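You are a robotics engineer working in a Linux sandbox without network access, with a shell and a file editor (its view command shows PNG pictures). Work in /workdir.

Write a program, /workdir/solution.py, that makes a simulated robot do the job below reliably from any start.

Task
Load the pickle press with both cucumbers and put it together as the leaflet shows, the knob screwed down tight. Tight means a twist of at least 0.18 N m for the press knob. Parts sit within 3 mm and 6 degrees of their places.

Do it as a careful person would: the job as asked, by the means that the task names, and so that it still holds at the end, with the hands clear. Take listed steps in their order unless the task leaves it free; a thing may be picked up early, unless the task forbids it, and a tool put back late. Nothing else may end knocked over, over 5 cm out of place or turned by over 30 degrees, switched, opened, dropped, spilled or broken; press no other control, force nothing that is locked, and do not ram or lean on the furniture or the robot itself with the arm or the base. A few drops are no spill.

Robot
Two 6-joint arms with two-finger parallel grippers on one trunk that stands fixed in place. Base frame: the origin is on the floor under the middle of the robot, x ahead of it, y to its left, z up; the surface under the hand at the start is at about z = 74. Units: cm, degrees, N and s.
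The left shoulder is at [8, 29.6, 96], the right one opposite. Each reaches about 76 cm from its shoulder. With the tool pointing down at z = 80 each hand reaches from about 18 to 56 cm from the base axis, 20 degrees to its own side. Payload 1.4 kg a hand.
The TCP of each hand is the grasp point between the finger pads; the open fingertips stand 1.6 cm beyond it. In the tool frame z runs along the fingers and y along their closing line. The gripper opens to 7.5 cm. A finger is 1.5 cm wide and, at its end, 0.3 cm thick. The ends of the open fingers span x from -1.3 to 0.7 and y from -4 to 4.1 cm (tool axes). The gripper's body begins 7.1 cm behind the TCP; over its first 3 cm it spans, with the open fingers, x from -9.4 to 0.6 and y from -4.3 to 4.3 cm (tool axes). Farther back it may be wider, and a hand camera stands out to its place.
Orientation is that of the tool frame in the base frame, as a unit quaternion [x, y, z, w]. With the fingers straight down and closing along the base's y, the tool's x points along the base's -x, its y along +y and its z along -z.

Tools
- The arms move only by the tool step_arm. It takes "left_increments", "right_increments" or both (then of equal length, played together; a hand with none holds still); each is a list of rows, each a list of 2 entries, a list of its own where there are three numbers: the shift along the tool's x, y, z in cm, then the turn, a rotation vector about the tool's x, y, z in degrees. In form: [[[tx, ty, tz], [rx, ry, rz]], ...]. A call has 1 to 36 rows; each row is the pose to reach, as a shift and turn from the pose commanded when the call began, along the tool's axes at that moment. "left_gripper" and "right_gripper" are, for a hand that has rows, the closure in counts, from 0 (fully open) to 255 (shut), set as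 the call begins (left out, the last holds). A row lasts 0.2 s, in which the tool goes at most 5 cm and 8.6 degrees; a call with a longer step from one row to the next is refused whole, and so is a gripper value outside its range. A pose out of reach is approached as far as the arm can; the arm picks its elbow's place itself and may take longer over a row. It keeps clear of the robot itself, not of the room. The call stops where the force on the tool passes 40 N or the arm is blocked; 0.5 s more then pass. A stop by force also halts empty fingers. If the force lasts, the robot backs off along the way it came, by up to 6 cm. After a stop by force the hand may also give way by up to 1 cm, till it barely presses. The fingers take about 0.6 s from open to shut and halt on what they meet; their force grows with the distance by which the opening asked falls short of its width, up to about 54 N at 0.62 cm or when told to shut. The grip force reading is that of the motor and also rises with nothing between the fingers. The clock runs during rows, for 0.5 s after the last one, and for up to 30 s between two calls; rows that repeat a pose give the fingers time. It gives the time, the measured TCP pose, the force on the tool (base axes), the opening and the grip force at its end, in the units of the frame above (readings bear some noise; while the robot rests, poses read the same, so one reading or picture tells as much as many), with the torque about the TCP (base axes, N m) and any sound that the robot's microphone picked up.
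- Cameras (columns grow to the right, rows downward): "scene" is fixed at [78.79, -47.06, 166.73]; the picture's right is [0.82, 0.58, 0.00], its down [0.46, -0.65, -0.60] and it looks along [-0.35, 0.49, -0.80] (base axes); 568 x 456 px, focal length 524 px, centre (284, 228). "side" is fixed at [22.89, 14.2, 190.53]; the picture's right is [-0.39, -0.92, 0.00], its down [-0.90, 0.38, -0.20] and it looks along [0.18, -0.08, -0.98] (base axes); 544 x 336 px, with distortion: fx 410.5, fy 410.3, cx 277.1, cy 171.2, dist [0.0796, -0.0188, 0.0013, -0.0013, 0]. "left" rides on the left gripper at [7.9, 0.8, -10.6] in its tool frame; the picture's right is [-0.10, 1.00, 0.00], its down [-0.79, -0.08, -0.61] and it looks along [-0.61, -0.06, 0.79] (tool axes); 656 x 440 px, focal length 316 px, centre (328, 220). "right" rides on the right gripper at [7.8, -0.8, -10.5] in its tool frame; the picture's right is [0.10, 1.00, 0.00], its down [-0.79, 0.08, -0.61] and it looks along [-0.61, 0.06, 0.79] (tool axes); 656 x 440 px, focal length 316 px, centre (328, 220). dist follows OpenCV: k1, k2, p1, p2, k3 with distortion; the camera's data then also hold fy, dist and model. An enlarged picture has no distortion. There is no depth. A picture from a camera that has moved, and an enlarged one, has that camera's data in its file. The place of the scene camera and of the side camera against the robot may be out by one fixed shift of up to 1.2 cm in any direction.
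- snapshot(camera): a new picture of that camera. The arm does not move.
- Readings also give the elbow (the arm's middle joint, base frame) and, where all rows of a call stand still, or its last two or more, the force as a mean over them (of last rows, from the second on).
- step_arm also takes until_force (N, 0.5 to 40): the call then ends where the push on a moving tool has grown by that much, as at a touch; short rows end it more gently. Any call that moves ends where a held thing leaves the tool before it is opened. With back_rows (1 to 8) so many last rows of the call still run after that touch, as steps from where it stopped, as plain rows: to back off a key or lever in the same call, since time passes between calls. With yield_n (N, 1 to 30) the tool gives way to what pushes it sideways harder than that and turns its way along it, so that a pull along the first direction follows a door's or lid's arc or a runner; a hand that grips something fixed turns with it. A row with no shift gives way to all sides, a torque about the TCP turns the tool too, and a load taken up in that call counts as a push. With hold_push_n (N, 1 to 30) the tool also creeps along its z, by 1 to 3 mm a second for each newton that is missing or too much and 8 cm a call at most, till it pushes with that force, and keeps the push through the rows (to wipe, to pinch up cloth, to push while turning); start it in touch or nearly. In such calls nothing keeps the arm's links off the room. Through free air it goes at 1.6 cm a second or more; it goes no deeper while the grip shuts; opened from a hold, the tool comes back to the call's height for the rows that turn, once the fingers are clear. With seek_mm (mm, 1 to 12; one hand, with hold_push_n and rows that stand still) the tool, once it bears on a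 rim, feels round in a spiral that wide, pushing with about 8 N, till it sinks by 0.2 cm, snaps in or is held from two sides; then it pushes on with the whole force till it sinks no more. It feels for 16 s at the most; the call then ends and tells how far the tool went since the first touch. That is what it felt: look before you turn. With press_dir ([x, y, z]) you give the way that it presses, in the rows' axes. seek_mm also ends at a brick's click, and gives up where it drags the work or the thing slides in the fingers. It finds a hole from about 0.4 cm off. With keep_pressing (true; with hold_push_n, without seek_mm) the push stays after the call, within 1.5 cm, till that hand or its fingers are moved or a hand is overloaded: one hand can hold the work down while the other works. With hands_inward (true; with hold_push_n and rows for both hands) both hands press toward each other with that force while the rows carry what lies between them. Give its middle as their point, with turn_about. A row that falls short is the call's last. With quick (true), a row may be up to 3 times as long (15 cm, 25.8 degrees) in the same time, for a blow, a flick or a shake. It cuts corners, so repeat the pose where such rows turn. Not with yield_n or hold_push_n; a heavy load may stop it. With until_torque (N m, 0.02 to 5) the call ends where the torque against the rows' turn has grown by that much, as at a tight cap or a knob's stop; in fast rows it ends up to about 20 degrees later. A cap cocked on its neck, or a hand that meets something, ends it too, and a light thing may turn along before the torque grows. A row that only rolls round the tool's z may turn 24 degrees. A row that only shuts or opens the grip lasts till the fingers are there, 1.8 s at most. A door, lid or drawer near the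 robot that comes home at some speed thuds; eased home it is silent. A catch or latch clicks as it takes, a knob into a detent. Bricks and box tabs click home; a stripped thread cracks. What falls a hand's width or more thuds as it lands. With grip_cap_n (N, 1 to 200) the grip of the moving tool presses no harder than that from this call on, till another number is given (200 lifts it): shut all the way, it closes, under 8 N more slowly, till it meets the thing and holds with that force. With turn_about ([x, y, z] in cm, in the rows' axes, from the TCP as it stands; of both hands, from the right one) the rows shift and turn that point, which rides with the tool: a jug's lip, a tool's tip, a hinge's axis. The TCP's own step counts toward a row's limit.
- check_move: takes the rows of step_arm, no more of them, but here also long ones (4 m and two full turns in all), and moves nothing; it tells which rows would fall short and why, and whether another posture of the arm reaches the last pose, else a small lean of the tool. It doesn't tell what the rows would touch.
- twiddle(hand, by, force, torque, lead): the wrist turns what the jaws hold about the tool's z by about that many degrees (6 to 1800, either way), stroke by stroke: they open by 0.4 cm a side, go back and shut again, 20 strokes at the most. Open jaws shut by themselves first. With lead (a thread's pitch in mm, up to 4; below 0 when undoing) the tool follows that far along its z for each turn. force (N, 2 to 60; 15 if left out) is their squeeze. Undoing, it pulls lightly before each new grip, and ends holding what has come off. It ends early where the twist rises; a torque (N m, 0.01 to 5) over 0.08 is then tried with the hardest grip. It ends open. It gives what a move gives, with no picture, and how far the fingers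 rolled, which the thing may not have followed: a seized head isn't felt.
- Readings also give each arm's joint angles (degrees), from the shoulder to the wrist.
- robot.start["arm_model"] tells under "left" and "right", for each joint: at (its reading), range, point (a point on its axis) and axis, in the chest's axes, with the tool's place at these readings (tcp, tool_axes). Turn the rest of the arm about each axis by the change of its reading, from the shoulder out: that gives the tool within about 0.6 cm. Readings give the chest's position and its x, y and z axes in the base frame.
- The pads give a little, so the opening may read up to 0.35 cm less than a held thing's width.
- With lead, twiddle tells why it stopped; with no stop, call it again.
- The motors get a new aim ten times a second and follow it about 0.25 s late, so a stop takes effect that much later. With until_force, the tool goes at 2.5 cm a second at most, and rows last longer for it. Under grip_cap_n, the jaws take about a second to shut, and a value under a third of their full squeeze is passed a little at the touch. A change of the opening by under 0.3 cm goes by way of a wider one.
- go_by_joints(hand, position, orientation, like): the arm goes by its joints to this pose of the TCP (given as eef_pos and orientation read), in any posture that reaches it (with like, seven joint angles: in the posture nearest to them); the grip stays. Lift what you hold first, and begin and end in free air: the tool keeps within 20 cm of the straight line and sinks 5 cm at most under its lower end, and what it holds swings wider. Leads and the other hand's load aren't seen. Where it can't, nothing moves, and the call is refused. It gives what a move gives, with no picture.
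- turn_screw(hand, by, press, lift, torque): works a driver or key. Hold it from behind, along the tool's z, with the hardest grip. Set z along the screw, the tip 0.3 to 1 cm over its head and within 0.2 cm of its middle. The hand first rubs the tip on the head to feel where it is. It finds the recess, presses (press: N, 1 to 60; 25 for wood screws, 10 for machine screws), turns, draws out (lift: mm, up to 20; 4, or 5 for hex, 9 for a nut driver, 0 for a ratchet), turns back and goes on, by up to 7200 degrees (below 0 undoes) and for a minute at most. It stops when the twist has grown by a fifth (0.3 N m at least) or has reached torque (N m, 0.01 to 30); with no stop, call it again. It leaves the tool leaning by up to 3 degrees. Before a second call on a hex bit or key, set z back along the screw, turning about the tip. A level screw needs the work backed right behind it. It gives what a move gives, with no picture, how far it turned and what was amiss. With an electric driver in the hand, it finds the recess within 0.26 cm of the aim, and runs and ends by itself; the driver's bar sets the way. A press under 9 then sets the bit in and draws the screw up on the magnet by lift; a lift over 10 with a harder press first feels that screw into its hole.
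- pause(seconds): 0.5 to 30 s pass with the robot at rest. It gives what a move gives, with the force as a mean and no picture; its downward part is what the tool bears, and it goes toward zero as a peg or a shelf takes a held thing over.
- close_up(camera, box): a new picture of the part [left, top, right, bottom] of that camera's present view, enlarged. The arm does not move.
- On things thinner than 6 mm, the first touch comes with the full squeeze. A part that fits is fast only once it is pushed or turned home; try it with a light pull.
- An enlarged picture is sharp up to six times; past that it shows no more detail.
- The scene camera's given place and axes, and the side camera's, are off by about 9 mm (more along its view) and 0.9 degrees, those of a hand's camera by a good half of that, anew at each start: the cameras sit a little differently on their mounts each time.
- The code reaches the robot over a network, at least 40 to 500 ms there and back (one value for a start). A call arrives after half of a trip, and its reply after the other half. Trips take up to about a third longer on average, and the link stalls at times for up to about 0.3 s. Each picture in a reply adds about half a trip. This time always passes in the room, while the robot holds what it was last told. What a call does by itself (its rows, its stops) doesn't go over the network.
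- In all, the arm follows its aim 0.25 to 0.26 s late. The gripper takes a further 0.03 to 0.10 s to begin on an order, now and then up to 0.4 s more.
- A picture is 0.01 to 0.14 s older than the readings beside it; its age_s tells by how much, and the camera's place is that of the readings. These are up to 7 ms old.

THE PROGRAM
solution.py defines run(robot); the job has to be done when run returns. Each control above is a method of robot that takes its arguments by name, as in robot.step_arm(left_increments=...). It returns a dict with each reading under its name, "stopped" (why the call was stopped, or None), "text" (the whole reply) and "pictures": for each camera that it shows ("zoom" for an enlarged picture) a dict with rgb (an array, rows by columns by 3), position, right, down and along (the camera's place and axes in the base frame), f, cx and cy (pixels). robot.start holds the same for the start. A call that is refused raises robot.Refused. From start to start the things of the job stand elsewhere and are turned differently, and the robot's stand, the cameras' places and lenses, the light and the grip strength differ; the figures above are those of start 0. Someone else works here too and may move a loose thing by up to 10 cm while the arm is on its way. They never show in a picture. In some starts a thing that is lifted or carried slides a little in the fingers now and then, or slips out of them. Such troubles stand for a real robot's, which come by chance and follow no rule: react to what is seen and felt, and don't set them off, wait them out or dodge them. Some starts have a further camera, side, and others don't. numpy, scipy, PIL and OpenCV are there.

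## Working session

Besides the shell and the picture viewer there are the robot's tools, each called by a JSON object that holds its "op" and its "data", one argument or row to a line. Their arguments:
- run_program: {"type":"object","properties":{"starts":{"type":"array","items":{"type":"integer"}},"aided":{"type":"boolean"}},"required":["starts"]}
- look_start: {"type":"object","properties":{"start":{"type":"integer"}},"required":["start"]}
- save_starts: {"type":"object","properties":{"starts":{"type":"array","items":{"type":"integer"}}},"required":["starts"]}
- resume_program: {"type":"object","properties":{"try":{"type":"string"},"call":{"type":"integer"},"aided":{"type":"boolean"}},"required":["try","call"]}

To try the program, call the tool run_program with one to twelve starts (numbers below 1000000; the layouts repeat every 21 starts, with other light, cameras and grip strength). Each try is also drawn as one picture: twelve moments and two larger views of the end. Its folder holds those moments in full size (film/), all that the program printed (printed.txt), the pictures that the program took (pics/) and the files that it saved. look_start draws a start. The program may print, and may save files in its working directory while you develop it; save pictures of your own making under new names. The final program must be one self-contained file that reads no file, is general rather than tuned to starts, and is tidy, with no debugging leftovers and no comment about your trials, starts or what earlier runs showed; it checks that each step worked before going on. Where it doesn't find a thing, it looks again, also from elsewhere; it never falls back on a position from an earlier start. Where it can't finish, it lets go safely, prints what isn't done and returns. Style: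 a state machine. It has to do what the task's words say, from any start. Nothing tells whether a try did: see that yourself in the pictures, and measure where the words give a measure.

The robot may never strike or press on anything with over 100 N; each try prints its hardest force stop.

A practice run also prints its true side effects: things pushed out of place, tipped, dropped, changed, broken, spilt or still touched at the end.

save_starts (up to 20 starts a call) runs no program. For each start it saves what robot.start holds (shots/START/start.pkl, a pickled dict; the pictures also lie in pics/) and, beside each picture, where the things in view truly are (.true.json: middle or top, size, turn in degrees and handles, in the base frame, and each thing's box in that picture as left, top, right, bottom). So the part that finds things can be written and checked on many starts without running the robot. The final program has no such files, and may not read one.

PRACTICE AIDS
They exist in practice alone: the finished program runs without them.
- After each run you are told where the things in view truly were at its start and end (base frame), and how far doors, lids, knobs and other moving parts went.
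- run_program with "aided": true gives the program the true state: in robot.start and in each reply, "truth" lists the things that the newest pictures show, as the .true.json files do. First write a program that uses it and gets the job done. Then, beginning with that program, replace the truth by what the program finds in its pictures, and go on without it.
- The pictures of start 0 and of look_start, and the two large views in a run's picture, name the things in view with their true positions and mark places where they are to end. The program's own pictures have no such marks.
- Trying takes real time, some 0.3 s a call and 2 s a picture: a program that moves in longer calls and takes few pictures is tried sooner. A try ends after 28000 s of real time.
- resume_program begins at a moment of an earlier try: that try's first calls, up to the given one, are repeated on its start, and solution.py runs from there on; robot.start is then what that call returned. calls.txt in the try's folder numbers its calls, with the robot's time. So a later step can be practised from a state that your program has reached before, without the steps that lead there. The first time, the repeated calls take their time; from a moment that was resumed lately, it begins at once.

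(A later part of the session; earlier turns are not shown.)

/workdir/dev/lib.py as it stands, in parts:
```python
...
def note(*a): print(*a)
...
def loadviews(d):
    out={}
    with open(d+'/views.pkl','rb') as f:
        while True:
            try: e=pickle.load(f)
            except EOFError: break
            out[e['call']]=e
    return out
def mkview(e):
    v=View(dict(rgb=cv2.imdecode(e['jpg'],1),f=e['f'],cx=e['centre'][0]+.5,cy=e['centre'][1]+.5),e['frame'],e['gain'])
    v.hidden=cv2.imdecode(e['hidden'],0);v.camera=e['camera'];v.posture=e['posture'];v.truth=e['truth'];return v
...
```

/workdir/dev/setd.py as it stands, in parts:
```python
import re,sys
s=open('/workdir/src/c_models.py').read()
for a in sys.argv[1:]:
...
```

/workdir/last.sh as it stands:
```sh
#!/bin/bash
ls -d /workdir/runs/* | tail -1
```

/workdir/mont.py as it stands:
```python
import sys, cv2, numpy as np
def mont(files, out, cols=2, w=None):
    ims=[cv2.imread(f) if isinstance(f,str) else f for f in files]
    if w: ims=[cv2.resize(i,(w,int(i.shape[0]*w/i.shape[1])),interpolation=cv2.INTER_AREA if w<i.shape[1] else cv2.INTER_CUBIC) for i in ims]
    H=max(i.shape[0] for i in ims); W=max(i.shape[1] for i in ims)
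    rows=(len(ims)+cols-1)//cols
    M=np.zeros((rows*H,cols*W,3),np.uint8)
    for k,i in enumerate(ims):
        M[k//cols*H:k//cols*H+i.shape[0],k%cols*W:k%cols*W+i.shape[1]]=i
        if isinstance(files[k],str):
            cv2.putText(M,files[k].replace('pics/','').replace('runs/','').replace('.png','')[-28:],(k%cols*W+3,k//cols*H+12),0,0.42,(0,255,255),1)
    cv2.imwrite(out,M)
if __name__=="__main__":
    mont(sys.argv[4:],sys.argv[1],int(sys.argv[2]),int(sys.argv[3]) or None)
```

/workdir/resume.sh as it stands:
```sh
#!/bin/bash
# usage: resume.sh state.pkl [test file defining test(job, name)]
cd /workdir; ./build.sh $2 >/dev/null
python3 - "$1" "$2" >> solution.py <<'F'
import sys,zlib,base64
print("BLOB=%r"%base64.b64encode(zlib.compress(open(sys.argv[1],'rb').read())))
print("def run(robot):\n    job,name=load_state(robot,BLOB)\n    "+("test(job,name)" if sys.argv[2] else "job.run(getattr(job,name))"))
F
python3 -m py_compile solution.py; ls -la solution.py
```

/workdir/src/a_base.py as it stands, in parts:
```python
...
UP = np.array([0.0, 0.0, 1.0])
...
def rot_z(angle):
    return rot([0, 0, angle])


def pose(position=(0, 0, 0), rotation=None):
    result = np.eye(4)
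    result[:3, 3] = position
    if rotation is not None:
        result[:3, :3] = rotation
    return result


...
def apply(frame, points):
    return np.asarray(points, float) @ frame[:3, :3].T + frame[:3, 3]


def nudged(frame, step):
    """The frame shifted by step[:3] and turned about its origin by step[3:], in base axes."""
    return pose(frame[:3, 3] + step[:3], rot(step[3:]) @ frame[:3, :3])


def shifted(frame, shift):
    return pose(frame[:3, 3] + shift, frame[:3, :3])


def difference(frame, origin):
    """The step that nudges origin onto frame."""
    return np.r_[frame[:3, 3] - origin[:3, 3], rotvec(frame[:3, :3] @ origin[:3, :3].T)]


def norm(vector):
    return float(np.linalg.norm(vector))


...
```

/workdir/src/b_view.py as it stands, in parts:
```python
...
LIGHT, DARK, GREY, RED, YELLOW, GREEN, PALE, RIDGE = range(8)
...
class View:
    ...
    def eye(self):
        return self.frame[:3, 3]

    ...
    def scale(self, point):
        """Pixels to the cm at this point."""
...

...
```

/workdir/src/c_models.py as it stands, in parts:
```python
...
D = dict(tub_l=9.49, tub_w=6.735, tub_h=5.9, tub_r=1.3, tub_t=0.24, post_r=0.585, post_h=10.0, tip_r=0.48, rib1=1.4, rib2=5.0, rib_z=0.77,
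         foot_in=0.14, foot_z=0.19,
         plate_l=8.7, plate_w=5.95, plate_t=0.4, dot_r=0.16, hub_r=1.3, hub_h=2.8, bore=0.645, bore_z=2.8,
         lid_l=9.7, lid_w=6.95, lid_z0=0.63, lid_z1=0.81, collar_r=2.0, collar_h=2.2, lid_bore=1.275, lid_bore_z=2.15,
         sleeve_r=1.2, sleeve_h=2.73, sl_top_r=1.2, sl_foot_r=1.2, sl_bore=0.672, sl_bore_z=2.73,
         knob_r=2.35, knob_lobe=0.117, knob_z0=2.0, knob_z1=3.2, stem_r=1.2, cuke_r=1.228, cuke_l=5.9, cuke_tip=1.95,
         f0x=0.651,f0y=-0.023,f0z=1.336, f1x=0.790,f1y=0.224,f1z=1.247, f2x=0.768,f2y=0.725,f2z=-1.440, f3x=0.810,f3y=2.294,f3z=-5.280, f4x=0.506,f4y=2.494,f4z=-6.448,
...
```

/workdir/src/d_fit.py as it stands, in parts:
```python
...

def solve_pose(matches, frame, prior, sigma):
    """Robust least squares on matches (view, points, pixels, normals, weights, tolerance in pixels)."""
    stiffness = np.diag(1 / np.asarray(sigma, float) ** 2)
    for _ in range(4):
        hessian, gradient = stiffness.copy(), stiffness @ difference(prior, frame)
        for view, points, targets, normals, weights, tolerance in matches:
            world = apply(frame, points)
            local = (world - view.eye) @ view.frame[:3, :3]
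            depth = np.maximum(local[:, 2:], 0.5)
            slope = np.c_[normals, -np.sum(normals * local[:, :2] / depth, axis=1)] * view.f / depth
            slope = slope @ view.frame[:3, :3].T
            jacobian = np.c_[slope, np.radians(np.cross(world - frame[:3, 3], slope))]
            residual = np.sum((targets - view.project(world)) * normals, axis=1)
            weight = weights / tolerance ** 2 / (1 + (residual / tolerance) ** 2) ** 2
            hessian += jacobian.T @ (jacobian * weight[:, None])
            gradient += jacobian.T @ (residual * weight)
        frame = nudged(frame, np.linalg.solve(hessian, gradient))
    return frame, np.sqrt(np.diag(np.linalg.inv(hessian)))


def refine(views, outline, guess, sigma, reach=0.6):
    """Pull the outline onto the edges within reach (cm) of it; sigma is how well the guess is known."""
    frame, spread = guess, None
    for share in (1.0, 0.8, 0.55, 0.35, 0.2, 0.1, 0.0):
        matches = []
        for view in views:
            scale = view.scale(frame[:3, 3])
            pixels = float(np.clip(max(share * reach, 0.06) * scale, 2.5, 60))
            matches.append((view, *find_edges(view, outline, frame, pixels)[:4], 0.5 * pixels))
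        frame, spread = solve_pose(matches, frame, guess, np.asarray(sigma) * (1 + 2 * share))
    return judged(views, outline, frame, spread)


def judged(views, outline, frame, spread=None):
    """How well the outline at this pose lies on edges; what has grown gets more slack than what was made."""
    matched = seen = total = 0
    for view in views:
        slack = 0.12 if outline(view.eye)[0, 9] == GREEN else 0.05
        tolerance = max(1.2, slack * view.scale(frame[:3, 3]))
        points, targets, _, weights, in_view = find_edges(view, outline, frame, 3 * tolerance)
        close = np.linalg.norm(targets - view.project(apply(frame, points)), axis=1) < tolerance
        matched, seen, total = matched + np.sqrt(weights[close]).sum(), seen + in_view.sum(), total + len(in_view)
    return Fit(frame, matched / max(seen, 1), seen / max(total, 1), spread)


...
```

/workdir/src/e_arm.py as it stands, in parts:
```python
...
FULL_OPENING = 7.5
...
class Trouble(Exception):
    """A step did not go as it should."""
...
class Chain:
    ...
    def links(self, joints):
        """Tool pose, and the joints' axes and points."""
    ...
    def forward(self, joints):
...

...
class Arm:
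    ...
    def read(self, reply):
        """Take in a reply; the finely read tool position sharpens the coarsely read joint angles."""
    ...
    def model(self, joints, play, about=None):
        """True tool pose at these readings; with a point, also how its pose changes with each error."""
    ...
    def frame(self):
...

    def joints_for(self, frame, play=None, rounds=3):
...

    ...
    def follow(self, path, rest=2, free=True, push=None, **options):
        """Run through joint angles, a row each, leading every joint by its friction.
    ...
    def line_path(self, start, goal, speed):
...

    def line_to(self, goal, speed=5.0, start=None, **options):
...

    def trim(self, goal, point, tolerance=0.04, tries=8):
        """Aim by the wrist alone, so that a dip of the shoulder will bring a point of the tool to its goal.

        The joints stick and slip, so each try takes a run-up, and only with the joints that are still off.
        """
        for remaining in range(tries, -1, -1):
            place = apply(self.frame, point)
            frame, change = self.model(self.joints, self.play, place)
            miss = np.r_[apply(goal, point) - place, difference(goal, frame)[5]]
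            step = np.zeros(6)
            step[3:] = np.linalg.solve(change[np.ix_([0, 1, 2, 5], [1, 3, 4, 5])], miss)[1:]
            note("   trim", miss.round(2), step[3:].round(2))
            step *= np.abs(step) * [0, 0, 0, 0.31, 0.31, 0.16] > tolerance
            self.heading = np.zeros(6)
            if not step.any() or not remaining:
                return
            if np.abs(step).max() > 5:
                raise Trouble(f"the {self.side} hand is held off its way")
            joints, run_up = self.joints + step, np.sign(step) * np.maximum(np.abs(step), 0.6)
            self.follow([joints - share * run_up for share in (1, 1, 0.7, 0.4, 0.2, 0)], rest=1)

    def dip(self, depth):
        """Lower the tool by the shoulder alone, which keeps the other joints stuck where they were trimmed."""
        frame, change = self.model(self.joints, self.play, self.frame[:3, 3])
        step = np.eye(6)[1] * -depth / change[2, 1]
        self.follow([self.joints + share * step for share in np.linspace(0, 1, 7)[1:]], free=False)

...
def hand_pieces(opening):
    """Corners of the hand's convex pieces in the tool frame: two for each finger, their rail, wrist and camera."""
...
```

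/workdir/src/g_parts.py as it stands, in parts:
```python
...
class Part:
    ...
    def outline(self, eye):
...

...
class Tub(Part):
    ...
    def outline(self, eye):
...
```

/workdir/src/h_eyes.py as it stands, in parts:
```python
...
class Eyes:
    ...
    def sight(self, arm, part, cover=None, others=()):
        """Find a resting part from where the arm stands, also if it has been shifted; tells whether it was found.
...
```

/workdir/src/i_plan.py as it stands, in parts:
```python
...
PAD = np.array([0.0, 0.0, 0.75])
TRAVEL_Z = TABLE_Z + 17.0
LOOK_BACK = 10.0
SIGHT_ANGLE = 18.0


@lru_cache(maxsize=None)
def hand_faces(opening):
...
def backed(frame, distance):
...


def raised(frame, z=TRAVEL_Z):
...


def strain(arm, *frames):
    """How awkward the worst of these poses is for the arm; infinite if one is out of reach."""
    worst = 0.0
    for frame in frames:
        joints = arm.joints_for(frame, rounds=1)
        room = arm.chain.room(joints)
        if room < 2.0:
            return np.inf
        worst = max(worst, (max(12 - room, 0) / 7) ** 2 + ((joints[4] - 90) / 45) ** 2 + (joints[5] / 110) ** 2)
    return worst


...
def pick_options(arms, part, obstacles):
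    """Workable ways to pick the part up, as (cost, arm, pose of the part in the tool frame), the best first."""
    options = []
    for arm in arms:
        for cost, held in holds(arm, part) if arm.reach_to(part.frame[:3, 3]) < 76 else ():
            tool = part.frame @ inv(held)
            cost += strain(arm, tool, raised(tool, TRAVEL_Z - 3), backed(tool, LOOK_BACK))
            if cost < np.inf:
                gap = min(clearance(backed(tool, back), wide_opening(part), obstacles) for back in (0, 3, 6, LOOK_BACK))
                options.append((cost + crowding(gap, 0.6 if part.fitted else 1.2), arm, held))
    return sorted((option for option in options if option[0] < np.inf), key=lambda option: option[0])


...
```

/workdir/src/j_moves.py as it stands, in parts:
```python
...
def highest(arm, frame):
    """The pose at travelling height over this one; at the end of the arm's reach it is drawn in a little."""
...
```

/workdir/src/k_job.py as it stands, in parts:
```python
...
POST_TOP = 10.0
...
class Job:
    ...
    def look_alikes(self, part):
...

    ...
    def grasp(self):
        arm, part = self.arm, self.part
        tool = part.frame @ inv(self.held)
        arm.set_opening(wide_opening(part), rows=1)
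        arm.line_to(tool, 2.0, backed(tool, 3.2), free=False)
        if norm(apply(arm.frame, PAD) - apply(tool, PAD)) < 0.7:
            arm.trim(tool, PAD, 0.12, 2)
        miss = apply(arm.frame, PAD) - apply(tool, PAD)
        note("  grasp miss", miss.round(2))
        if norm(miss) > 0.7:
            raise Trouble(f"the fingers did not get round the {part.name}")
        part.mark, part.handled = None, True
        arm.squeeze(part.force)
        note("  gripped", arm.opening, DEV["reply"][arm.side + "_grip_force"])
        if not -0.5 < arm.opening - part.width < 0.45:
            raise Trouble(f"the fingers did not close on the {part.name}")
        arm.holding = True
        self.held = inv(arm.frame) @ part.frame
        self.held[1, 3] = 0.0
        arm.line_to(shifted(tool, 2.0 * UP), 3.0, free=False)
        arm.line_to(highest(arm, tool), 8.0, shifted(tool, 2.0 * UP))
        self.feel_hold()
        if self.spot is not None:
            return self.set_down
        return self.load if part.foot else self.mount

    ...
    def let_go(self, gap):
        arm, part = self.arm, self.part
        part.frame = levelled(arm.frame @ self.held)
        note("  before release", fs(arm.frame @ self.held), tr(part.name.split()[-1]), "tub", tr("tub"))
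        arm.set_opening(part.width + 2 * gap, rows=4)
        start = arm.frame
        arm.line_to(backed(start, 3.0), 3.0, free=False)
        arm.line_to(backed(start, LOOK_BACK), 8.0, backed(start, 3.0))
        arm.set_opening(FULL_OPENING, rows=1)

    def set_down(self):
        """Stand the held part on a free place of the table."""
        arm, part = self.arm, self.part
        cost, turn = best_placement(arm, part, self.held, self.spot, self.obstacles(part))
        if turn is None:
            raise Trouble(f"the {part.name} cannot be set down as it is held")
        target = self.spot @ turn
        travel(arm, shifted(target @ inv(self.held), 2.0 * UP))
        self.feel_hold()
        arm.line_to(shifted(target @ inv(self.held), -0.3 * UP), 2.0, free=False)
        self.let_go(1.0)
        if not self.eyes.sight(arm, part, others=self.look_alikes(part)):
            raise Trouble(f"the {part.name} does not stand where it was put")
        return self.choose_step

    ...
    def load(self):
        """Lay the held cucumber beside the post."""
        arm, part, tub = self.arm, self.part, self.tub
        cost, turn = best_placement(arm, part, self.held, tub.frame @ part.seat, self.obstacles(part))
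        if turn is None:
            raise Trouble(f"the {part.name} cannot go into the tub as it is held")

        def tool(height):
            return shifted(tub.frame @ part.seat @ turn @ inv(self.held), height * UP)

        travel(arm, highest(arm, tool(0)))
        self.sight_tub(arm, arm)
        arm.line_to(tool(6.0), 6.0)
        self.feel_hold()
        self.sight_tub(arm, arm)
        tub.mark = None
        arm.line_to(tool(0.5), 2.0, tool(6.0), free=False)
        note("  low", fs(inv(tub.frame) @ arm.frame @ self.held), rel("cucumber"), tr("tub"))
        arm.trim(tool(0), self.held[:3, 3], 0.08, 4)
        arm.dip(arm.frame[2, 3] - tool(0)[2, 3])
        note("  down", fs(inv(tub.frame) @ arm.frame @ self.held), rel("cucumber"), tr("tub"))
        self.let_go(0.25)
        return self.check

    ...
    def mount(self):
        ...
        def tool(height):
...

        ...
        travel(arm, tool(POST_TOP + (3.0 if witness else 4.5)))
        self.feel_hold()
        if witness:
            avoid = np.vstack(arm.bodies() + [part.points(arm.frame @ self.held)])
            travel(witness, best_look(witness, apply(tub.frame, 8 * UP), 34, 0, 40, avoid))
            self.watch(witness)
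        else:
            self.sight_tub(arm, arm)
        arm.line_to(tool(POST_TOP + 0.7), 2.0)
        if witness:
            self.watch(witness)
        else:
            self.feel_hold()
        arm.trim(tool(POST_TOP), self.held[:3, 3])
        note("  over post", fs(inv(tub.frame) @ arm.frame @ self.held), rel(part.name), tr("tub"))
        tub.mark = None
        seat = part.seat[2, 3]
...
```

View /workdir/tmp/m.png

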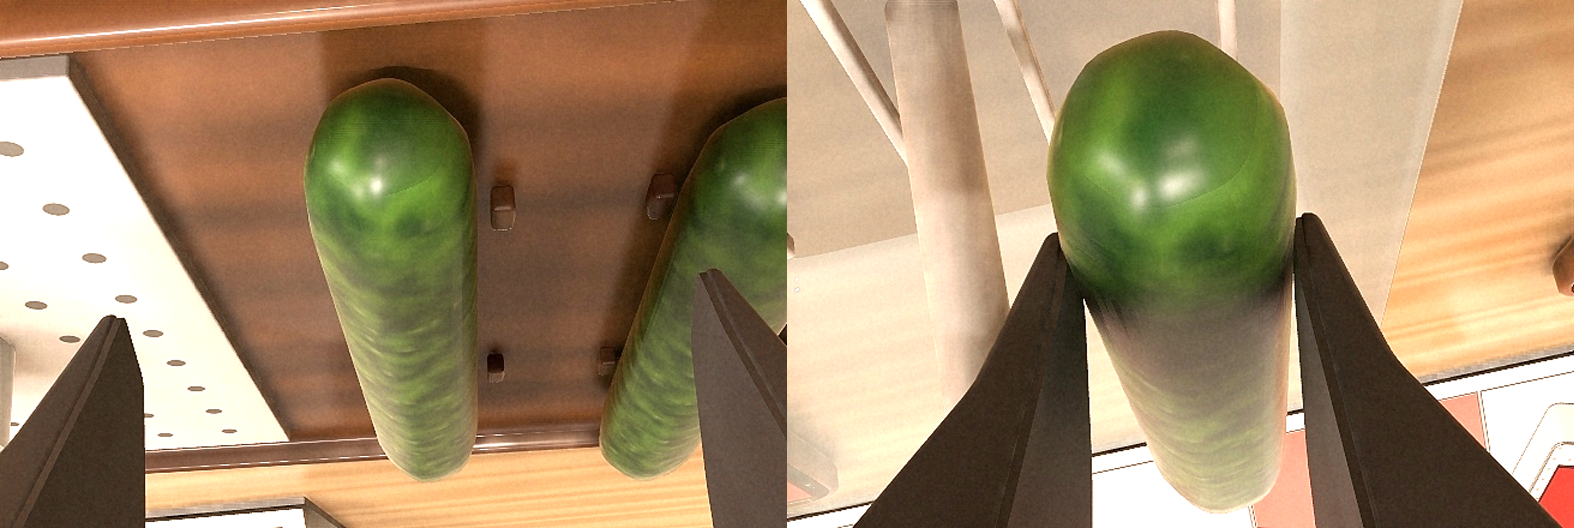

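```bash
cd /workdir && python3 - <<'E'
p='src/d_fit.py'; s=open(p).read()
s=s.replace('''def solve_pose(matches, frame, prior, sigma):
    """Robust least squares on matches (view, points, pixels, normals, weights, tolerance in pixels)."""
''','''def solve_pose(matches, frame, prior, sigma, slack):
    """Robust least squares on matches (view, points, pixels, normals, weights, tolerance in pixels).

    All edges of a view may lie too far in or out together, by about slack cm.
    """
''')
s=s.replace('''            weight = weights / tolerance ** 2 / (1 + (residual / tolerance) ** 2) ** 2
            hessian += jacobian.T @ (jacobian * weight[:, None])
            gradient += jacobian.T @ (residual * weight)
''','''            bias = 0.0
            for _ in range(2):
                weight = weights / tolerance ** 2 / (1 + ((residual - bias) / tolerance) ** 2) ** 2
                total = weight.sum() + 1 / (slack * view.scale(frame[:3, 3])) ** 2
                bias = weight @ residual / total
            common = weight @ jacobian
            hessian += jacobian.T @ (jacobian * weight[:, None]) - np.outer(common, common) / total
            gradient += jacobian.T @ ((residual - bias) * weight)
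''')
s=s.replace('''            pixels = float(np.clip(max(share * reach, 0.06) * scale, 2.5, 60))''','''            pixels = float(np.clip(max(share * reach, 0.055 + slack_of(outline)) * scale, 2.5, 60))''')
s=s.replace("np.asarray(sigma) * (1 + 2 * share))","np.asarray(sigma) * (1 + 2 * share), slack_of(outline))")
s=s.replace('''    """How well the outline at this pose lies on edges; what has grown gets more slack than what was made."""''','''    """How well the outline at this pose lies on edges."""''')
s=s.replace('''        slack = 0.12 if outline(view.eye)[0, 9] == GREEN else 0.05
        tolerance = max(1.2, slack * view.scale(frame[:3, 3]))''','''        tolerance = max(1.2, (0.045 + slack_of(outline)) * view.scale(frame[:3, 3]))''')
s=s.replace('''def solve_pose(''','''def slack_of(outline):
    """How far (cm) the edges may seem off: a cucumber's glossy rim mirrors what is behind it."""
    return 0.08 if outline(np.ones(3))[0, 9] == GREEN else 0.005


def solve_pose(''')
open(p,'w').write(s)
E
cat > tmp/a.py <<'E'
exec(open('dev/lib.py').read())
import re
data=[]
for d in ('007_start0','007_start4','008_start0','013_start0'):
    vs=loadviews('runs/'+d)
    for l in open(f'runs/{d}/notes.txt'):
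        m=re.match(r'(\d+) \S+\s+fit (held )?first cucumber \[(.*?)\] y(\S+)',l)
        if m:
            v=mkview(vs[int(m[1])]); p=np.array(m[3].split(),float)
            t=min(v.truth['cucumbers'],key=lambda t:norm(p-t['centre']))
            data.append((d,m[1],v,pose(p,rot_z(float(m[4]))),np.array(t['centre']),bool(m[2])))
for r,l,tip in ((1.228,5.9,1.95),(1.28,5.9,1.9),(1.28,6.2,1.6),(1.28,5.6,2.2),(1.28,6.0,2.0),(1.28,6.3,1.7)):
    D.update(cuke_r=r,cuke_l=l,cuke_tip=tip)
    print(r,l,tip)
    out=[]
    for d,k,v,fr,t,held in data:
        f=refine([v],cucumber_outline,fr,[1,1,.5,2,2,3],0.4)
        f=refine([v],cucumber_outline,f.frame,[1,1,.5,2,2,3],0.2)
        out.append(np.r_[f.frame[:3,3]-t,np.degrees(f.frame[2,0]),f.match,held])
    print(np.array(out).T.round(2))
E
./py tmp/a.py
```

```text
1.228 5.9 1.95
[[-0.71 -0.8   0.76  0.73 -0.82 -0.99 -0.87 -0.96 -0.76 -0.73 -1.02 -1.19 -0.95 -1.09]
 [ 0.17  0.22 -0.17 -0.2   0.19  0.25  0.16  0.14  0.15  0.15  0.23  0.25  0.16  0.04]
 [ 0.02  0.22 -0.54 -0.26  0.21  0.35  0.39  0.31  0.2   0.18  0.23  0.28  0.33  0.12]
 [ 0.27 -0.12 -1.68 -1.58 -0.22 -0.72 -1.8  -0.42  0.11  0.06 -0.11 -0.3  -2.08 -0.62]
 [ 0.97  0.95  0.97  0.96  0.97  0.97  0.92  0.97  1.    1.    0.92  0.93  0.88  0.89]
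 [ 0.    0.    0.    0.    0.    0.    1.    1.    0.    0.    0.    0.    1.    1.  ]]
1.28 5.9 1.9
[[-0.58 -0.61  0.95  0.96 -0.75 -0.88 -0.79 -0.9  -0.73 -0.68 -0.68 -0.84 -0.68 -0.8 ]
 [ 0.15  0.19 -0.21 -0.24  0.17  0.23  0.14  0.15  0.14  0.14  0.18  0.19  0.11  0.04]
 [-0.2  -0.03 -0.75 -0.48  0.06  0.14  0.32  0.2   0.2   0.16  0.01  0.1   0.2  -0.01]
 [ 1.66  1.1  -1.02 -1.1   1.05  0.69 -0.45  0.39  0.87  0.75  0.71  0.38 -1.62 -0.07]
 [ 0.93  0.95  0.95  0.93  0.98  0.91  0.83  0.94  1.    1.    0.89  0.95  0.88  0.9 ]
 [ 0.    0.    0.    0.    0.    0.    1.    1.    0.    0.    0.    0.    1.    1.  ]]
1.28 6.2 1.6
[[-0.47 -0.61  0.88  0.88 -0.7  -0.77 -0.69 -0.73 -0.64 -0.62 -0.52 -0.68 -0.55 -0.67]
 [ 0.14  0.18 -0.19 -0.23  0.16  0.21  0.12  0.14  0.13  0.13  0.14  0.16  0.08  0.05]
 [-0.34 -0.03 -0.71 -0.5  -0.02  0.06  0.25  0.06  0.02  0.02 -0.08  0.03  0.16 -0.05]
 [ 1.44  0.63 -1.4  -1.07  0.64  0.15 -0.91  0.33  0.34  0.22  0.49  0.02 -1.98 -0.42]
 [ 0.92  0.89  0.95  0.94  0.95  0.96  0.89  0.94  1.    1.    0.88  0.95  0.86  0.85]
 [ 0.    0.    0.    0.    0.    0.    1.    1.    0.    0.    0.    0.    1.    1.  ]]
1.28 5.6 2.2
[[-0.51 -0.53  1.01  1.06 -0.77 -0.98 -0.81 -0.97 -0.59 -0.38 -0.94 -1.16 -0.97 -1.03]
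 [ 0.15  0.18 -0.22 -0.25  0.18  0.25  0.15  0.14  0.12  0.09  0.22  0.24  0.17  0.04]
 [-0.29 -0.11 -0.79 -0.5   0.1   0.18  0.25  0.28  0.09 -0.19  0.17  0.27  0.32  0.08]
 [ 2.36  1.9  -0.78 -0.97  1.36  1.3   0.62  0.58  0.7   0.11  0.85  0.55 -1.62  0.04]
 [ 0.87  0.93  0.94  0.93  0.95  0.88  0.85  0.95  1.    0.94  0.87  0.93  0.88  0.89]
 [ 0.    0.    0.    0.    0.    0.    1.    1.    0.    0.    0.    0.    1.    1.  ]]
1.28 6.0 2.0
[[-0.37 -0.46  0.79  0.84 -0.52 -0.61 -0.62 -0.63 -0.63 -0.61 -0.56 -0.69 -0.54 -0.62]
 [ 0.12  0.16 -0.18 -0.22  0.13  0.19  0.11  0.14  0.13  0.13  0.16  0.16  0.09  0.05]
 [-0.35 -0.07 -0.75 -0.54 -0.13  0.01  0.22  0.08 -0.19 -0.2  -0.03  0.07  0.18 -0.04]
 [ 0.56  0.31 -1.31 -0.88 -0.05 -0.18 -1.1  -0.04  0.16  0.1   0.04  0.   -1.92 -0.37]
 [ 0.93  0.95  0.97  0.93  0.98  0.98  0.84  0.97  1.    1.    0.9   0.93  0.88  0.87]
 [ 0.    0.    0.    0.    0.    0.    1.    1.    0.    0.    0.    0.    1.    1.  ]]
1.28 6.3 1.7
[[-0.32 -0.37  0.74  0.76 -0.48 -0.54 -0.52 -0.53 -0.49 -0.47 -0.38 -0.46 -0.29 -0.45]
 [ 0.1   0.14 -0.18 -0.21  0.13  0.17  0.09  0.14  0.1   0.11  0.13  0.12  0.04  0.05]
 [-0.42 -0.16 -0.79 -0.51 -0.18 -0.07  0.18 -0.02 -0.46 -0.46 -0.13 -0.03  0.08 -0.1 ]
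 [ 0.2   0.12 -1.06 -1.26 -0.43 -0.47 -1.69 -0.23 -0.59 -0.71 -0.26 -0.28 -2.11 -0.57]
 [ 0.93  0.95  0.97  0.94  0.93  0.94  0.91  0.97  1.    1.    0.92  0.94  0.84  0.82]
 [ 0.    0.    0.    0.    0.    0.    1.    1.    0.    0.    0.    0.    1.    1.  ]]
```

```bash
cd /workdir && python3 - <<'E'
p='src/c_models.py'; s=open(p).read()
s=s.replace("cuke_r=1.228, cuke_l=5.9, cuke_tip=1.95","cuke_r=1.28, cuke_l=6.05, cuke_tip=1.9")
open(p,'w').write(s)

p='src/i_plan.py'; s=open(p).read()
s=s.replace('''        if room < 2.0:
            return np.inf
''','''        if room < 2.0 or (frame[0, 3] < 38 and beam_gap(arm.chain.forward(joints)) < 1.0):
            return np.inf
''')
s=s.replace('''def strain(''','''def beam_gap(frame):
    """How far the hand's camera stays in front of or above the beam that carries the arms."""
    return np.max(apply(frame, CAMERA_BODY)[:, ::2] - BEAM_EDGE, axis=1).min()


def strain(''')
s=s.replace('''SIGHT_ANGLE = 18.0
''','''SIGHT_ANGLE = 18.0
BEAM_EDGE = np.array([17.0, 86.5])
CAMERA_BODY = hand_pieces(FULL_OPENING)[-1]
''')
s=s.replace("cost += strain(arm, tool, raised(tool, TRAVEL_Z - 3), backed(tool, LOOK_BACK))","cost += strain(arm, tool, raised(tool, TRAVEL_Z - 3), backed(tool, LOOK_BACK), backed(tool, 5))")
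open(p,'w').write(s)

p='src/e_arm.py'; s=open(p).read()
s=s.replace('''    def trim(self''','''    def home_in(self, start, goal, speed=2.0, last=1.2):
        """Go along a line, halting shortly before its end to make up for what the joints lag by then."""
        step = difference(start, goal)
        halt = nudged(goal, step * last / norm(step[:3]))
        path = self.line_path(start, halt, speed)
        self.follow(path, rest=1, free=False)
        lag = np.clip(path[-1] - self.joints, -0.8, 0.8)
        path = self.line_path(halt, goal, speed)
        self.follow(path, free=False, push=[lag] * len(path))

    def shoulder_step(self, joints, rise):
        """The turn of the shoulder alone that makes the tool rise that much."""
        frame, axes, points = self.chain.links(joints)
        return np.eye(6)[1] * np.degrees(rise / np.cross(axes[1], frame[:3, 3] - points[1])[2])

    def poised(self, goal, height):
        """The pose at that height from which a dip leads to the goal."""
        joints = self.joints_for(goal)
        return self.model(joints + self.shoulder_step(joints, height), self.play)

    def trim(self''')
s=s.replace('''        frame, change = self.model(self.joints, self.play, self.frame[:3, 3])
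        step = np.eye(6)[1] * -depth / change[2, 1]
''','''        step = self.shoulder_step(self.joints, -depth)
''')
open(p,'w').write(s)

p='src/k_job.py'; s=open(p).read()
s=s.replace('''        arm.line_to(tool, 2.0, backed(tool, 3.2), free=False)
        if norm(apply(arm.frame, PAD) - apply(tool, PAD)) < 0.7:
            arm.trim(tool, PAD, 0.12, 2)
''','''        arm.home_in(backed(tool, 3.2), tool)
''')
s=s.replace('''        arm.line_to(backed(start, 3.0), 3.0, free=False)
        arm.line_to(backed(start, LOOK_BACK), 8.0, backed(start, 3.0))
''','''        clear = shifted(start, 3.0 * (UP - start[2, 1] * start[:3, 1]))
        arm.line_to(clear, 3.0, free=False)
        arm.line_to(highest(arm, clear), 8.0, clear)
''')
s=s.replace('''        self.let_go(1.0)
        if not self.eyes.sight(arm, part, others=self.look_alikes(part)):
            raise Trouble(f"the {part.name} does not stand where it was put")
''','''        self.let_go(1.0)
''')
a=s.index("        arm.line_to(tool(0.5), 2.0, tool(6.0), free=False)"); b=s.index('        note("  down"')
s=s[:a]+"        arm.home_in(tool(6.0), tool(0.0))\n"+s[b:]
s=s.replace("arm.line_to(tool(POST_TOP + 0.7), 2.0)","arm.line_to(arm.poised(tool(POST_TOP), 0.8), 2.0)")
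open(p,'w').write(s)
E
./resume.sh runs/007_start0/s0048_choose_step.pkl
```

```text
-rw-r--r-- 1 agent agent 103887 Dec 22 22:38 solution.py
```

{"op": "resume_program", "data": {
  "try": "runs/007_start0",
  "call": 48,
  "aided": true
}}

```text
start 0: the program ran to its end; ended at 296 s after 100 calls; force stops 0; side effects: pickle sleeve is still touched; picture: runs/015_start0/film.png
truly, at the start (base frame, cm): pickle tub middle [38.6, 17.5, 79.0], turned -178.0 degrees; cucumber middle [53.3, 56.6, 75.7], turned -7.0 degrees; cucumber middle [51.4, 51.1, 75.7], turned -7.0 degrees; press plate middle [50.8, 41.1, 75.8], turned -7.0 degrees; press sleeve middle [40.8, -20.5, 75.4], turned -26.0 degrees; press lid middle [54.5, -0.1, 75.5], turned 0.0 degrees; press knob middle [58.2, -26.1, 75.6], turned 114.0 degrees; cucumber tray middle [51.5, 47.0, 74.6], turned -97.0 degrees
truly, at the end (base frame, cm): pickle tub middle [38.5, 17.4, 79.0], turned -178.0 degrees; cucumber middle [38.5, 13.6, 75.7], turned 2.0 degrees; cucumber middle [38.4, 20.7, 75.7], turned 1.0 degrees; press plate middle [38.5, 17.4, 78.3], turned 2.0 degrees; press sleeve middle [38.1, 17.1, 86.5], turned 14.0 degrees; press lid middle [54.5, -0.1, 75.5], turned 0.0 degrees; press knob middle [58.2, -26.1, 75.6], turned 114.0 degrees; oak tray middle [54.5, -4.7, 74.6], turned -90.0 degrees; cucumber tray middle [51.5, 47.0, 74.6], turned -97.0 degrees; pickle press leaflet middle [79.5, 22.6, 87.3], turned -89.0 degrees
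trouble: the sleeve is not in the fingers as it should be
```

```bash
cd /workdir && grep -v "learn\|  sight" $(./last.sh)/notes.txt | cut -c1-200 | tail -90
```

```text
48 0s STATE choose_step None None
48 0s STATE approach first cucumber None
48 0s   plan left tilt 35 [-3.5  0.   3.6] False
51 105s   fit first cucumber [50.92 51.23 75.59] y-7.3 l0.2 m0.90 v1.00 [0.25 0.04 0.17 0.5  0.37 0.18]
53 110s   fit first cucumber [50.79 51.27 75.73] y-7.2 l0.1 m0.91 v1.00 [0.26 0.05 0.14 0.5  0.33 0.18]
53 110s STATE grasp first cucumber left
56 114s   grasp miss [-0.17 -0.04  0.  ]
57 117s   gripped 2.48 19.5
60 122s   fit held first cucumber [50.62 51.06 89.35] y-7.3 l1.3 m0.76 v0.72 [0.22 0.04 0.1  1.49 0.48 0.21]
60 122s   in hand [ 0.04 -0.05 -0.01  0.08 -0.02 -0.26] truth [([53.3, 56.6, 75.7], -7.0, 11, 74.1), ([51.2, 51.0, 89.2], -7.0, 10, 87.5)]
60 122s STATE load first cucumber left
62 127s   fit tub [37.97 17.61 74.07] y1.5 l0.1 m0.84 v0.78 [0.04 0.01 0.02 0.13 0.13 0.11]
64 130s   fit held first cucumber [37.69 20.77 81.42] y1.4 l10.1 m0.91 v0.74 [0.22 0.02 0.1  1.5  0.43 0.2 ]
64 130s   in hand [ 0.06 -0.03  0.01  0.06 -0.22 -0.  ] truth [([53.3, 56.6, 75.7], -7.0, 11, 74.1), ([38.2, 20.7, 81.5], 1.0, 21, 79.7)]
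65 130s   fit tub [38.01 17.57 74.03] y1.5 l0.1 m0.83 v0.71 [0.02 0.01 0.02 0.16 0.1  0.12]
67 136s   down [-0.05  3.06  1.59] y-0.3 l9.8 ['[-16.06 -38.56   1.7 ] y171.0 l0.0 t11', '[ 0.1  -3.01  1.7 ] y179.0 l0.0 t21'] [([38.6, 17.5, 79.0], -178.0, 0, 74.0)]
67 136s   before release [37.87 20.62 75.6 ] y1.2 l9.8 [([53.3, 56.6, 75.7], -7.0, 11, 74.1), ([38.4, 20.5, 75.7], 1.0, 21, 74.0)] tub [([38.6, 17.5, 79.0], -178.0, 0, 74.0)]
71 144s STATE check first cucumber left
73 147s   fit tub [37.93 17.63 74.01] y1.6 l0.2 m0.87 v0.80 [0.02 0.02 0.03 0.16 0.16 0.11]
74 147s   fit first cucumber [37.86 20.89 75.53] y1.0 l0.0 m1.00 v0.83 [0.14 0.01 0.24 0.5  0.5  0.16]
74 147s   CHECK first cucumber [0.01 3.26 1.52] y-0.6 l0.0 ['[-16.06 -38.66   1.7 ] y171.0 l0.0 t11', '[ 0.08 -3.3   1.7 ] y179.0 l0.0 t11']
74 147s STATE choose_step first cucumber left
74 147s STATE approach second cucumber left
74 147s   plan left tilt 35 [-3.5  0.   3.6] False
77 155s   fit second cucumber [52.67 56.85 75.71] y-7.2 l0.2 m0.94 v1.00 [0.24 0.04 0.16 0.5  0.37 0.17]
79 160s   fit second cucumber [52.62 56.78 75.81] y-7.4 l0.0 m0.77 v1.00 [0.27 0.05 0.15 0.5  0.35 0.21]
79 160s STATE grasp second cucumber left
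82 166s   grasp miss [-0.03 -0.03  0.06]
83 169s   gripped 2.48 19.7
86 173s   fit held second cucumber [52.34 56.54 88.94] y-7.4 l1.4 m0.92 v0.72 [0.22 0.04 0.1  1.49 0.48 0.21]
86 173s   in hand [ 0.15 -0.06 -0.07 -0.   -0.32 -0.02] truth [([52.9, 56.4, 88.7], -7.0, 10, 87.0), ([38.4, 20.7, 75.7], 1.0, 11, 74.1)]
86 173s STATE load second cucumber left
88 179s   fit tub [38.02 17.53 74.04] y1.6 l0.0 m0.78 v0.74 [0.06 0.02 0.02 0.18 0.18 0.14]
90 182s   fit held second cucumber [37.79 14.47 81.22] y1.7 l9.5 m0.85 v0.72 [0.22 0.03 0.1  1.5  0.42 0.23]
90 182s   in hand [ 0.06 -0.01 -0.01  0.03  0.04  0.07] truth [([38.3, 14.4, 81.3], 2.0, 2, 79.8), ([38.4, 20.7, 75.7], 1.0, 11, 74.1)]
91 182s   fit tub [38.02 17.51 74.02] y1.5 l0.1 m0.75 v0.54 [0.04 0.02 0.02 0.19 0.15 0.19]
93 188s   down [-0.08 -3.52  1.61] y-0.6 l10.4 ['[0.22 3.49 1.7 ] y179.0 l0.0 t1', '[ 0.08 -3.3   1.7 ] y179.0 l0.0 t11'] [([38.6, 17.4, 79.0], -178.0, 0, 74.0)]
93 188s   before release [38.03 13.98 75.63] y1.0 l10.4 [([38.5, 13.9, 75.7], 1.0, 1, 74.4), ([38.4, 20.7, 75.7], 1.0, 11, 74.1)] tub [([38.6, 17.4, 79.0], -178.0, 0, 74.0)]
97 195s STATE check second cucumber left
99 198s   fit tub [37.92 17.57 74.  ] y1.8 l0.2 m0.93 v0.80 [0.02 0.02 0.03 0.16 0.16 0.11]
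100 198s   fit second cucumber [38.   13.71 75.41] y2.0 l0.0 m1.00 v1.00 [0.04 0.03 0.13 0.5  0.48 0.19]
100 198s   CHECK second cucumber [-0.06 -3.85  1.4 ] y0.2 l0.0 ['[0.13 3.8  1.7 ] y180.0 l0.0 t11', '[-0.02 -3.3   1.7 ] y179.0 l0.0 t11']
100 198s STATE choose_step second cucumber left
100 198s STATE approach plate left
100 198s   plan left tilt 5 [0.2 0.  2.6] False
103 204s   fit plate [50.21 41.29 74.36] y-7.2 l0.2 m0.86 v0.83 [0.01 0.01 0.02 0.18 0.14 0.06]
105 207s   fit plate [50.22 41.26 74.4 ] y-7.2 l0.2 m0.84 v0.79 [0.01 0.01 0.01 0.16 0.11 0.07]
105 207s STATE grasp plate left
108 213s   grasp miss [-0.27 -0.11 -0.2 ]
109 216s   gripped 2.73 32.3
112 221s   fit held plate [50.42 41.35 88.71] y-7.1 l0.8 m0.77 v0.62 [0.01 0.01 0.01 0.16 0.12 0.08]
112 221s   in hand [-0.03 -0.02  0.03  0.19 -0.15 -0.02] truth [([51.0, 41.1, 90.1], -7.0, 1, 88.6)]
112 221s STATE mount plate left
114 225s   fit held plate [37.89 17.65 86.66] y-1.3 l0.3 m0.79 v0.61 [0.01 0.01 0.01 0.16 0.12 0.07]
114 225s   in hand [-0.03 -0.02 -0.07 -0.18 -0.24 -3.13] truth [([38.4, 17.6, 88.1], -1.0, 0, 86.7)]
116 231s   fit watched plate [37.76 17.75 86.61] y-1.2 l0.1 m0.97 v0.85 [0.01 0.03 0.02 0.08 0.08 0.13]
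116 231s   fit watched tub [37.85 17.57 73.94] y2.0 l0.2 m0.68 v0.74 [0.02 0.06 0.04 0.24 0.19 0.18]
116 231s   watch: offset [ 0.09 -0.09 -0.02  0.01 -0.31 -0.19] tub moved [ 0.01 -0.07 -0.06 -0.05  0.17  0.  ] truth [([38.4, 17.6, 88.1], -1.0, 0, 86.7)] [([38.5, 17.4, 79.0], -178.0, 0, 74.0)]
118 233s   fit watched plate [38.18 17.46 84.71] y1.6 l1.2 m1.00 v0.84 [0.01 0.03 0.02 0.08 0.07 0.11]
118 233s   fit watched tub [37.86 17.58 73.93] y1.9 l0.1 m0.79 v0.53 [0.02 0.06 0.04 0.27 0.18 0.17]
118 233s   watch: offset [ 0.12 -0.08  0.   -0.   -0.41 -0.2 ] tub moved [ 0.03  0.02 -0.01 -0.03  0.14 -0.08] truth [([38.8, 17.3, 86.2], 1.0, 1, 84.5)] [([38.5, 17.4, 79.0], -178.0, 0, 74.0)]
118 233s    trim [-0.33  0.13 -0.79  0.3 ] [0.18 0.1  0.29]
119 235s    trim [-0.23  0.09 -0.82 -0.17] [-0.09 -0.03 -0.17]
119 235s   over post [ 0.23 -0.09 10.82] y0.2 l1.4 ['[-0.2   0.11 10.6 ] y180.0 l0.0 t1'] [([38.5, 17.4, 79.0], -178.0, 0, 74.0)]
120 238s   dipped [-0.16  0.06  9.65] y0.2 l0.7 ['[ 0.2  -0.01  9.5 ] y180.0 l0.0 t1'] [([38.5, 17.4, 79.0], -178.0, 0, 74.0)]
121 240s   entered [-0.09 -0.01  8.76] y0.2 l0.5 ['[ 0.1 -0.   8.7] y180.0 l0.0 t1'] [([38.5, 17.4, 79.0], -178.0, 0, 74.0)]
122 244s   lowered [-0.05  0.01  2.95] y0.1 l0.7 ['[0.  0.  2.9] y180.0 l0.0 t0'] [([38.5, 17.4, 79.0], -178.0, 0, 74.0)]
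122 244s   before release [37.93 17.51 76.88] y1.9 l0.7 [([38.5, 17.4, 78.4], 2.0, 0, 76.9)] tub [([38.5, 17.4, 79.0], -178.0, 0, 74.0)]
126 252s STATE check plate left
129 260s   fit tub [37.89 17.53 74.01] y1.8 l0.2 m0.99 v0.79 [0.02 0.02 0.03 0.16 0.16 0.11]
130 260s   fit plate [37.88 17.5  76.88] y1.6 l0.2 m0.84 v0.89 [0.01 0.01 0.03 0.24 0.19 0.07]
130 260s   CHECK plate [-0.02 -0.03  2.87] y-0.1 l0.0 ['[0.  0.  2.9] y180.0 l0.0 t0']
130 260s STATE choose_step plate left
130 260s STATE approach sleeve left
130 260s   plan right tilt 30 [1.  0.  2.5] False
134 271s   fit sleeve [ 40.62 -20.23  73.79] y-4.2 l0.6 m0.89 v1.00 [0.06 0.02 0.05 0.29 0.38 4.97]
136 276s   fit sleeve [ 40.6  -20.26  73.96] y-4.7 l0.5 m0.83 v1.00 [0.06 0.02 0.04 0.3  0.36 4.99]
136 276s STATE grasp sleeve right
139 280s   grasp miss [0.06 0.04 0.08]
140 283s   gripped 2.26 25.9
143 288s   fit held sleeve [ 40.97 -20.18  88.31] y-4.5 l2.4 m0.67 v0.73 [0.06 0.02 0.03 0.74 0.56 2.99]
143 288s   in hand [ 0.2   0.11 -0.07 -1.05  2.53  0.18] truth [([41.1, -20.5, 89.9], -26.0, 0, 88.5)]
143 288s STATE mount sleeve right
145 292s   fit held sleeve [37.67 17.72 88.77] y36.0 l1.2 m0.57 v0.73 [0.05 0.08 0.04 1.08 0.95 2.96]
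145 292s   in hand [-0.08 -0.01 -0.06  0.64  0.58  0.14] truth [([38.0, 17.2, 90.4], 14.0, 3, 88.9)]
146 292s   fit tub [37.99 17.56 74.  ] y1.8 l0.2 m0.82 v0.65 [0.02 0.03 0.03 0.15 0.12 0.18]
148 296s   fit held sleeve [37.83 17.57 84.79] y36.2 l0.7 m0.53 v0.73 [0.05 0.09 0.04 1.14 0.96 2.97]
148 296s   in hand [-0.06 -0.03 -0.06 -0.14 -0.39  0.23] truth [([38.1, 17.1, 86.5], 14.0, 3, 85.0)]
148 296s TROUBLE the sleeve is not in the fingers as it should be
```

```bash
cd /workdir && ./py mont.py tmp/m.png 2 656 runs/015_start0/v013[6]*.jpg runs/015_start0/v014*held*.jpg
```

```text
(no output)
```

View /workdir/tmp/m.png

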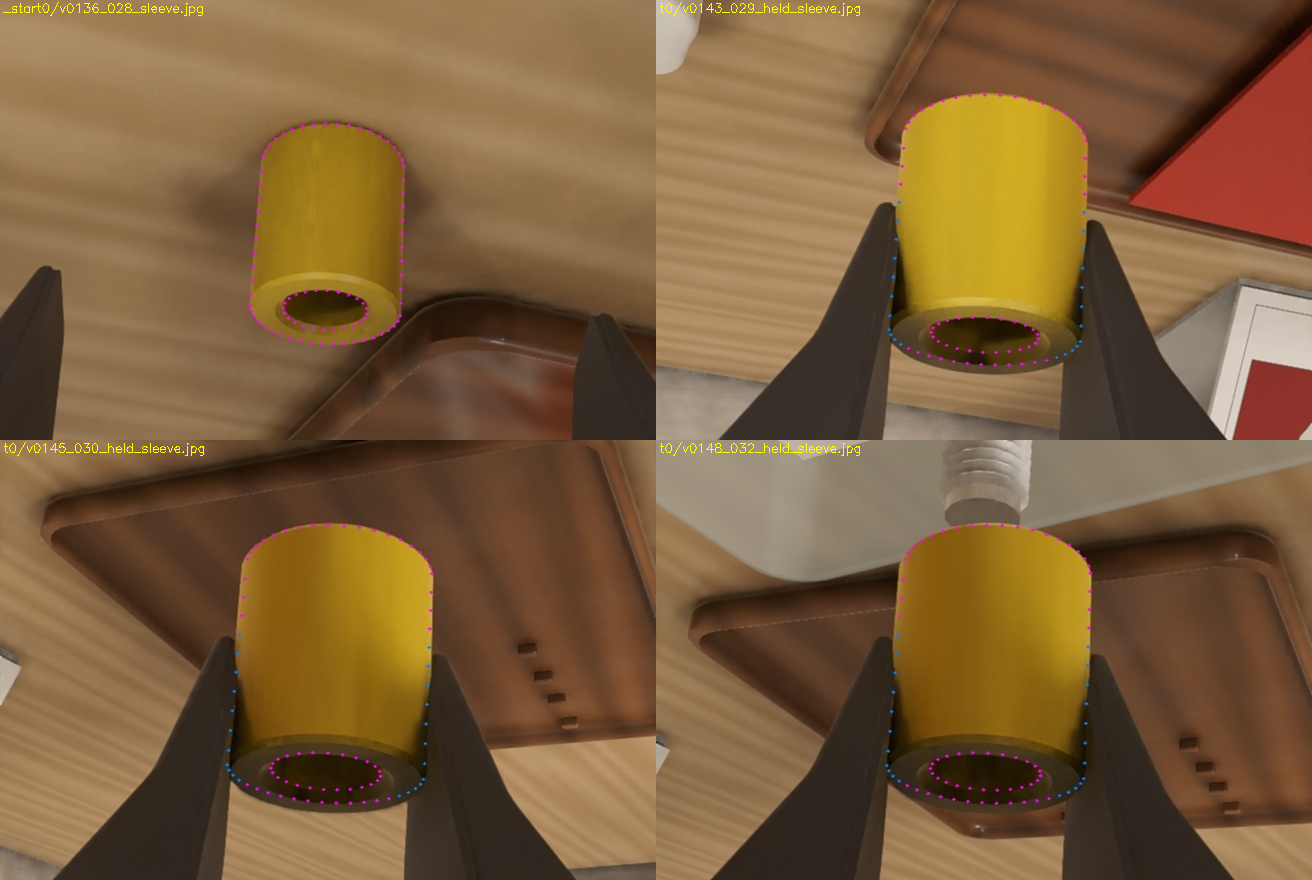

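```bash
cd /workdir && cat > tmp/a.py <<'E'
exec(open('dev/lib.py').read())
vs=loadviews('runs/015_start0')
ims=[]
for k,(x,y) in ((143,(215,70)),(148,(220,30))):
    v=mkview(vs[k]); ims.append(cv2.resize(np.clip(v.rgb[y:y+350,x:x+240,::-1]*1.3,0,255).astype(np.uint8),None,fx=2.6,fy=2.6,interpolation=cv2.INTER_CUBIC))
cv2.imwrite('tmp/m.png',np.hstack(ims))
E
./py tmp/a.py
```

```text
(no output)
```

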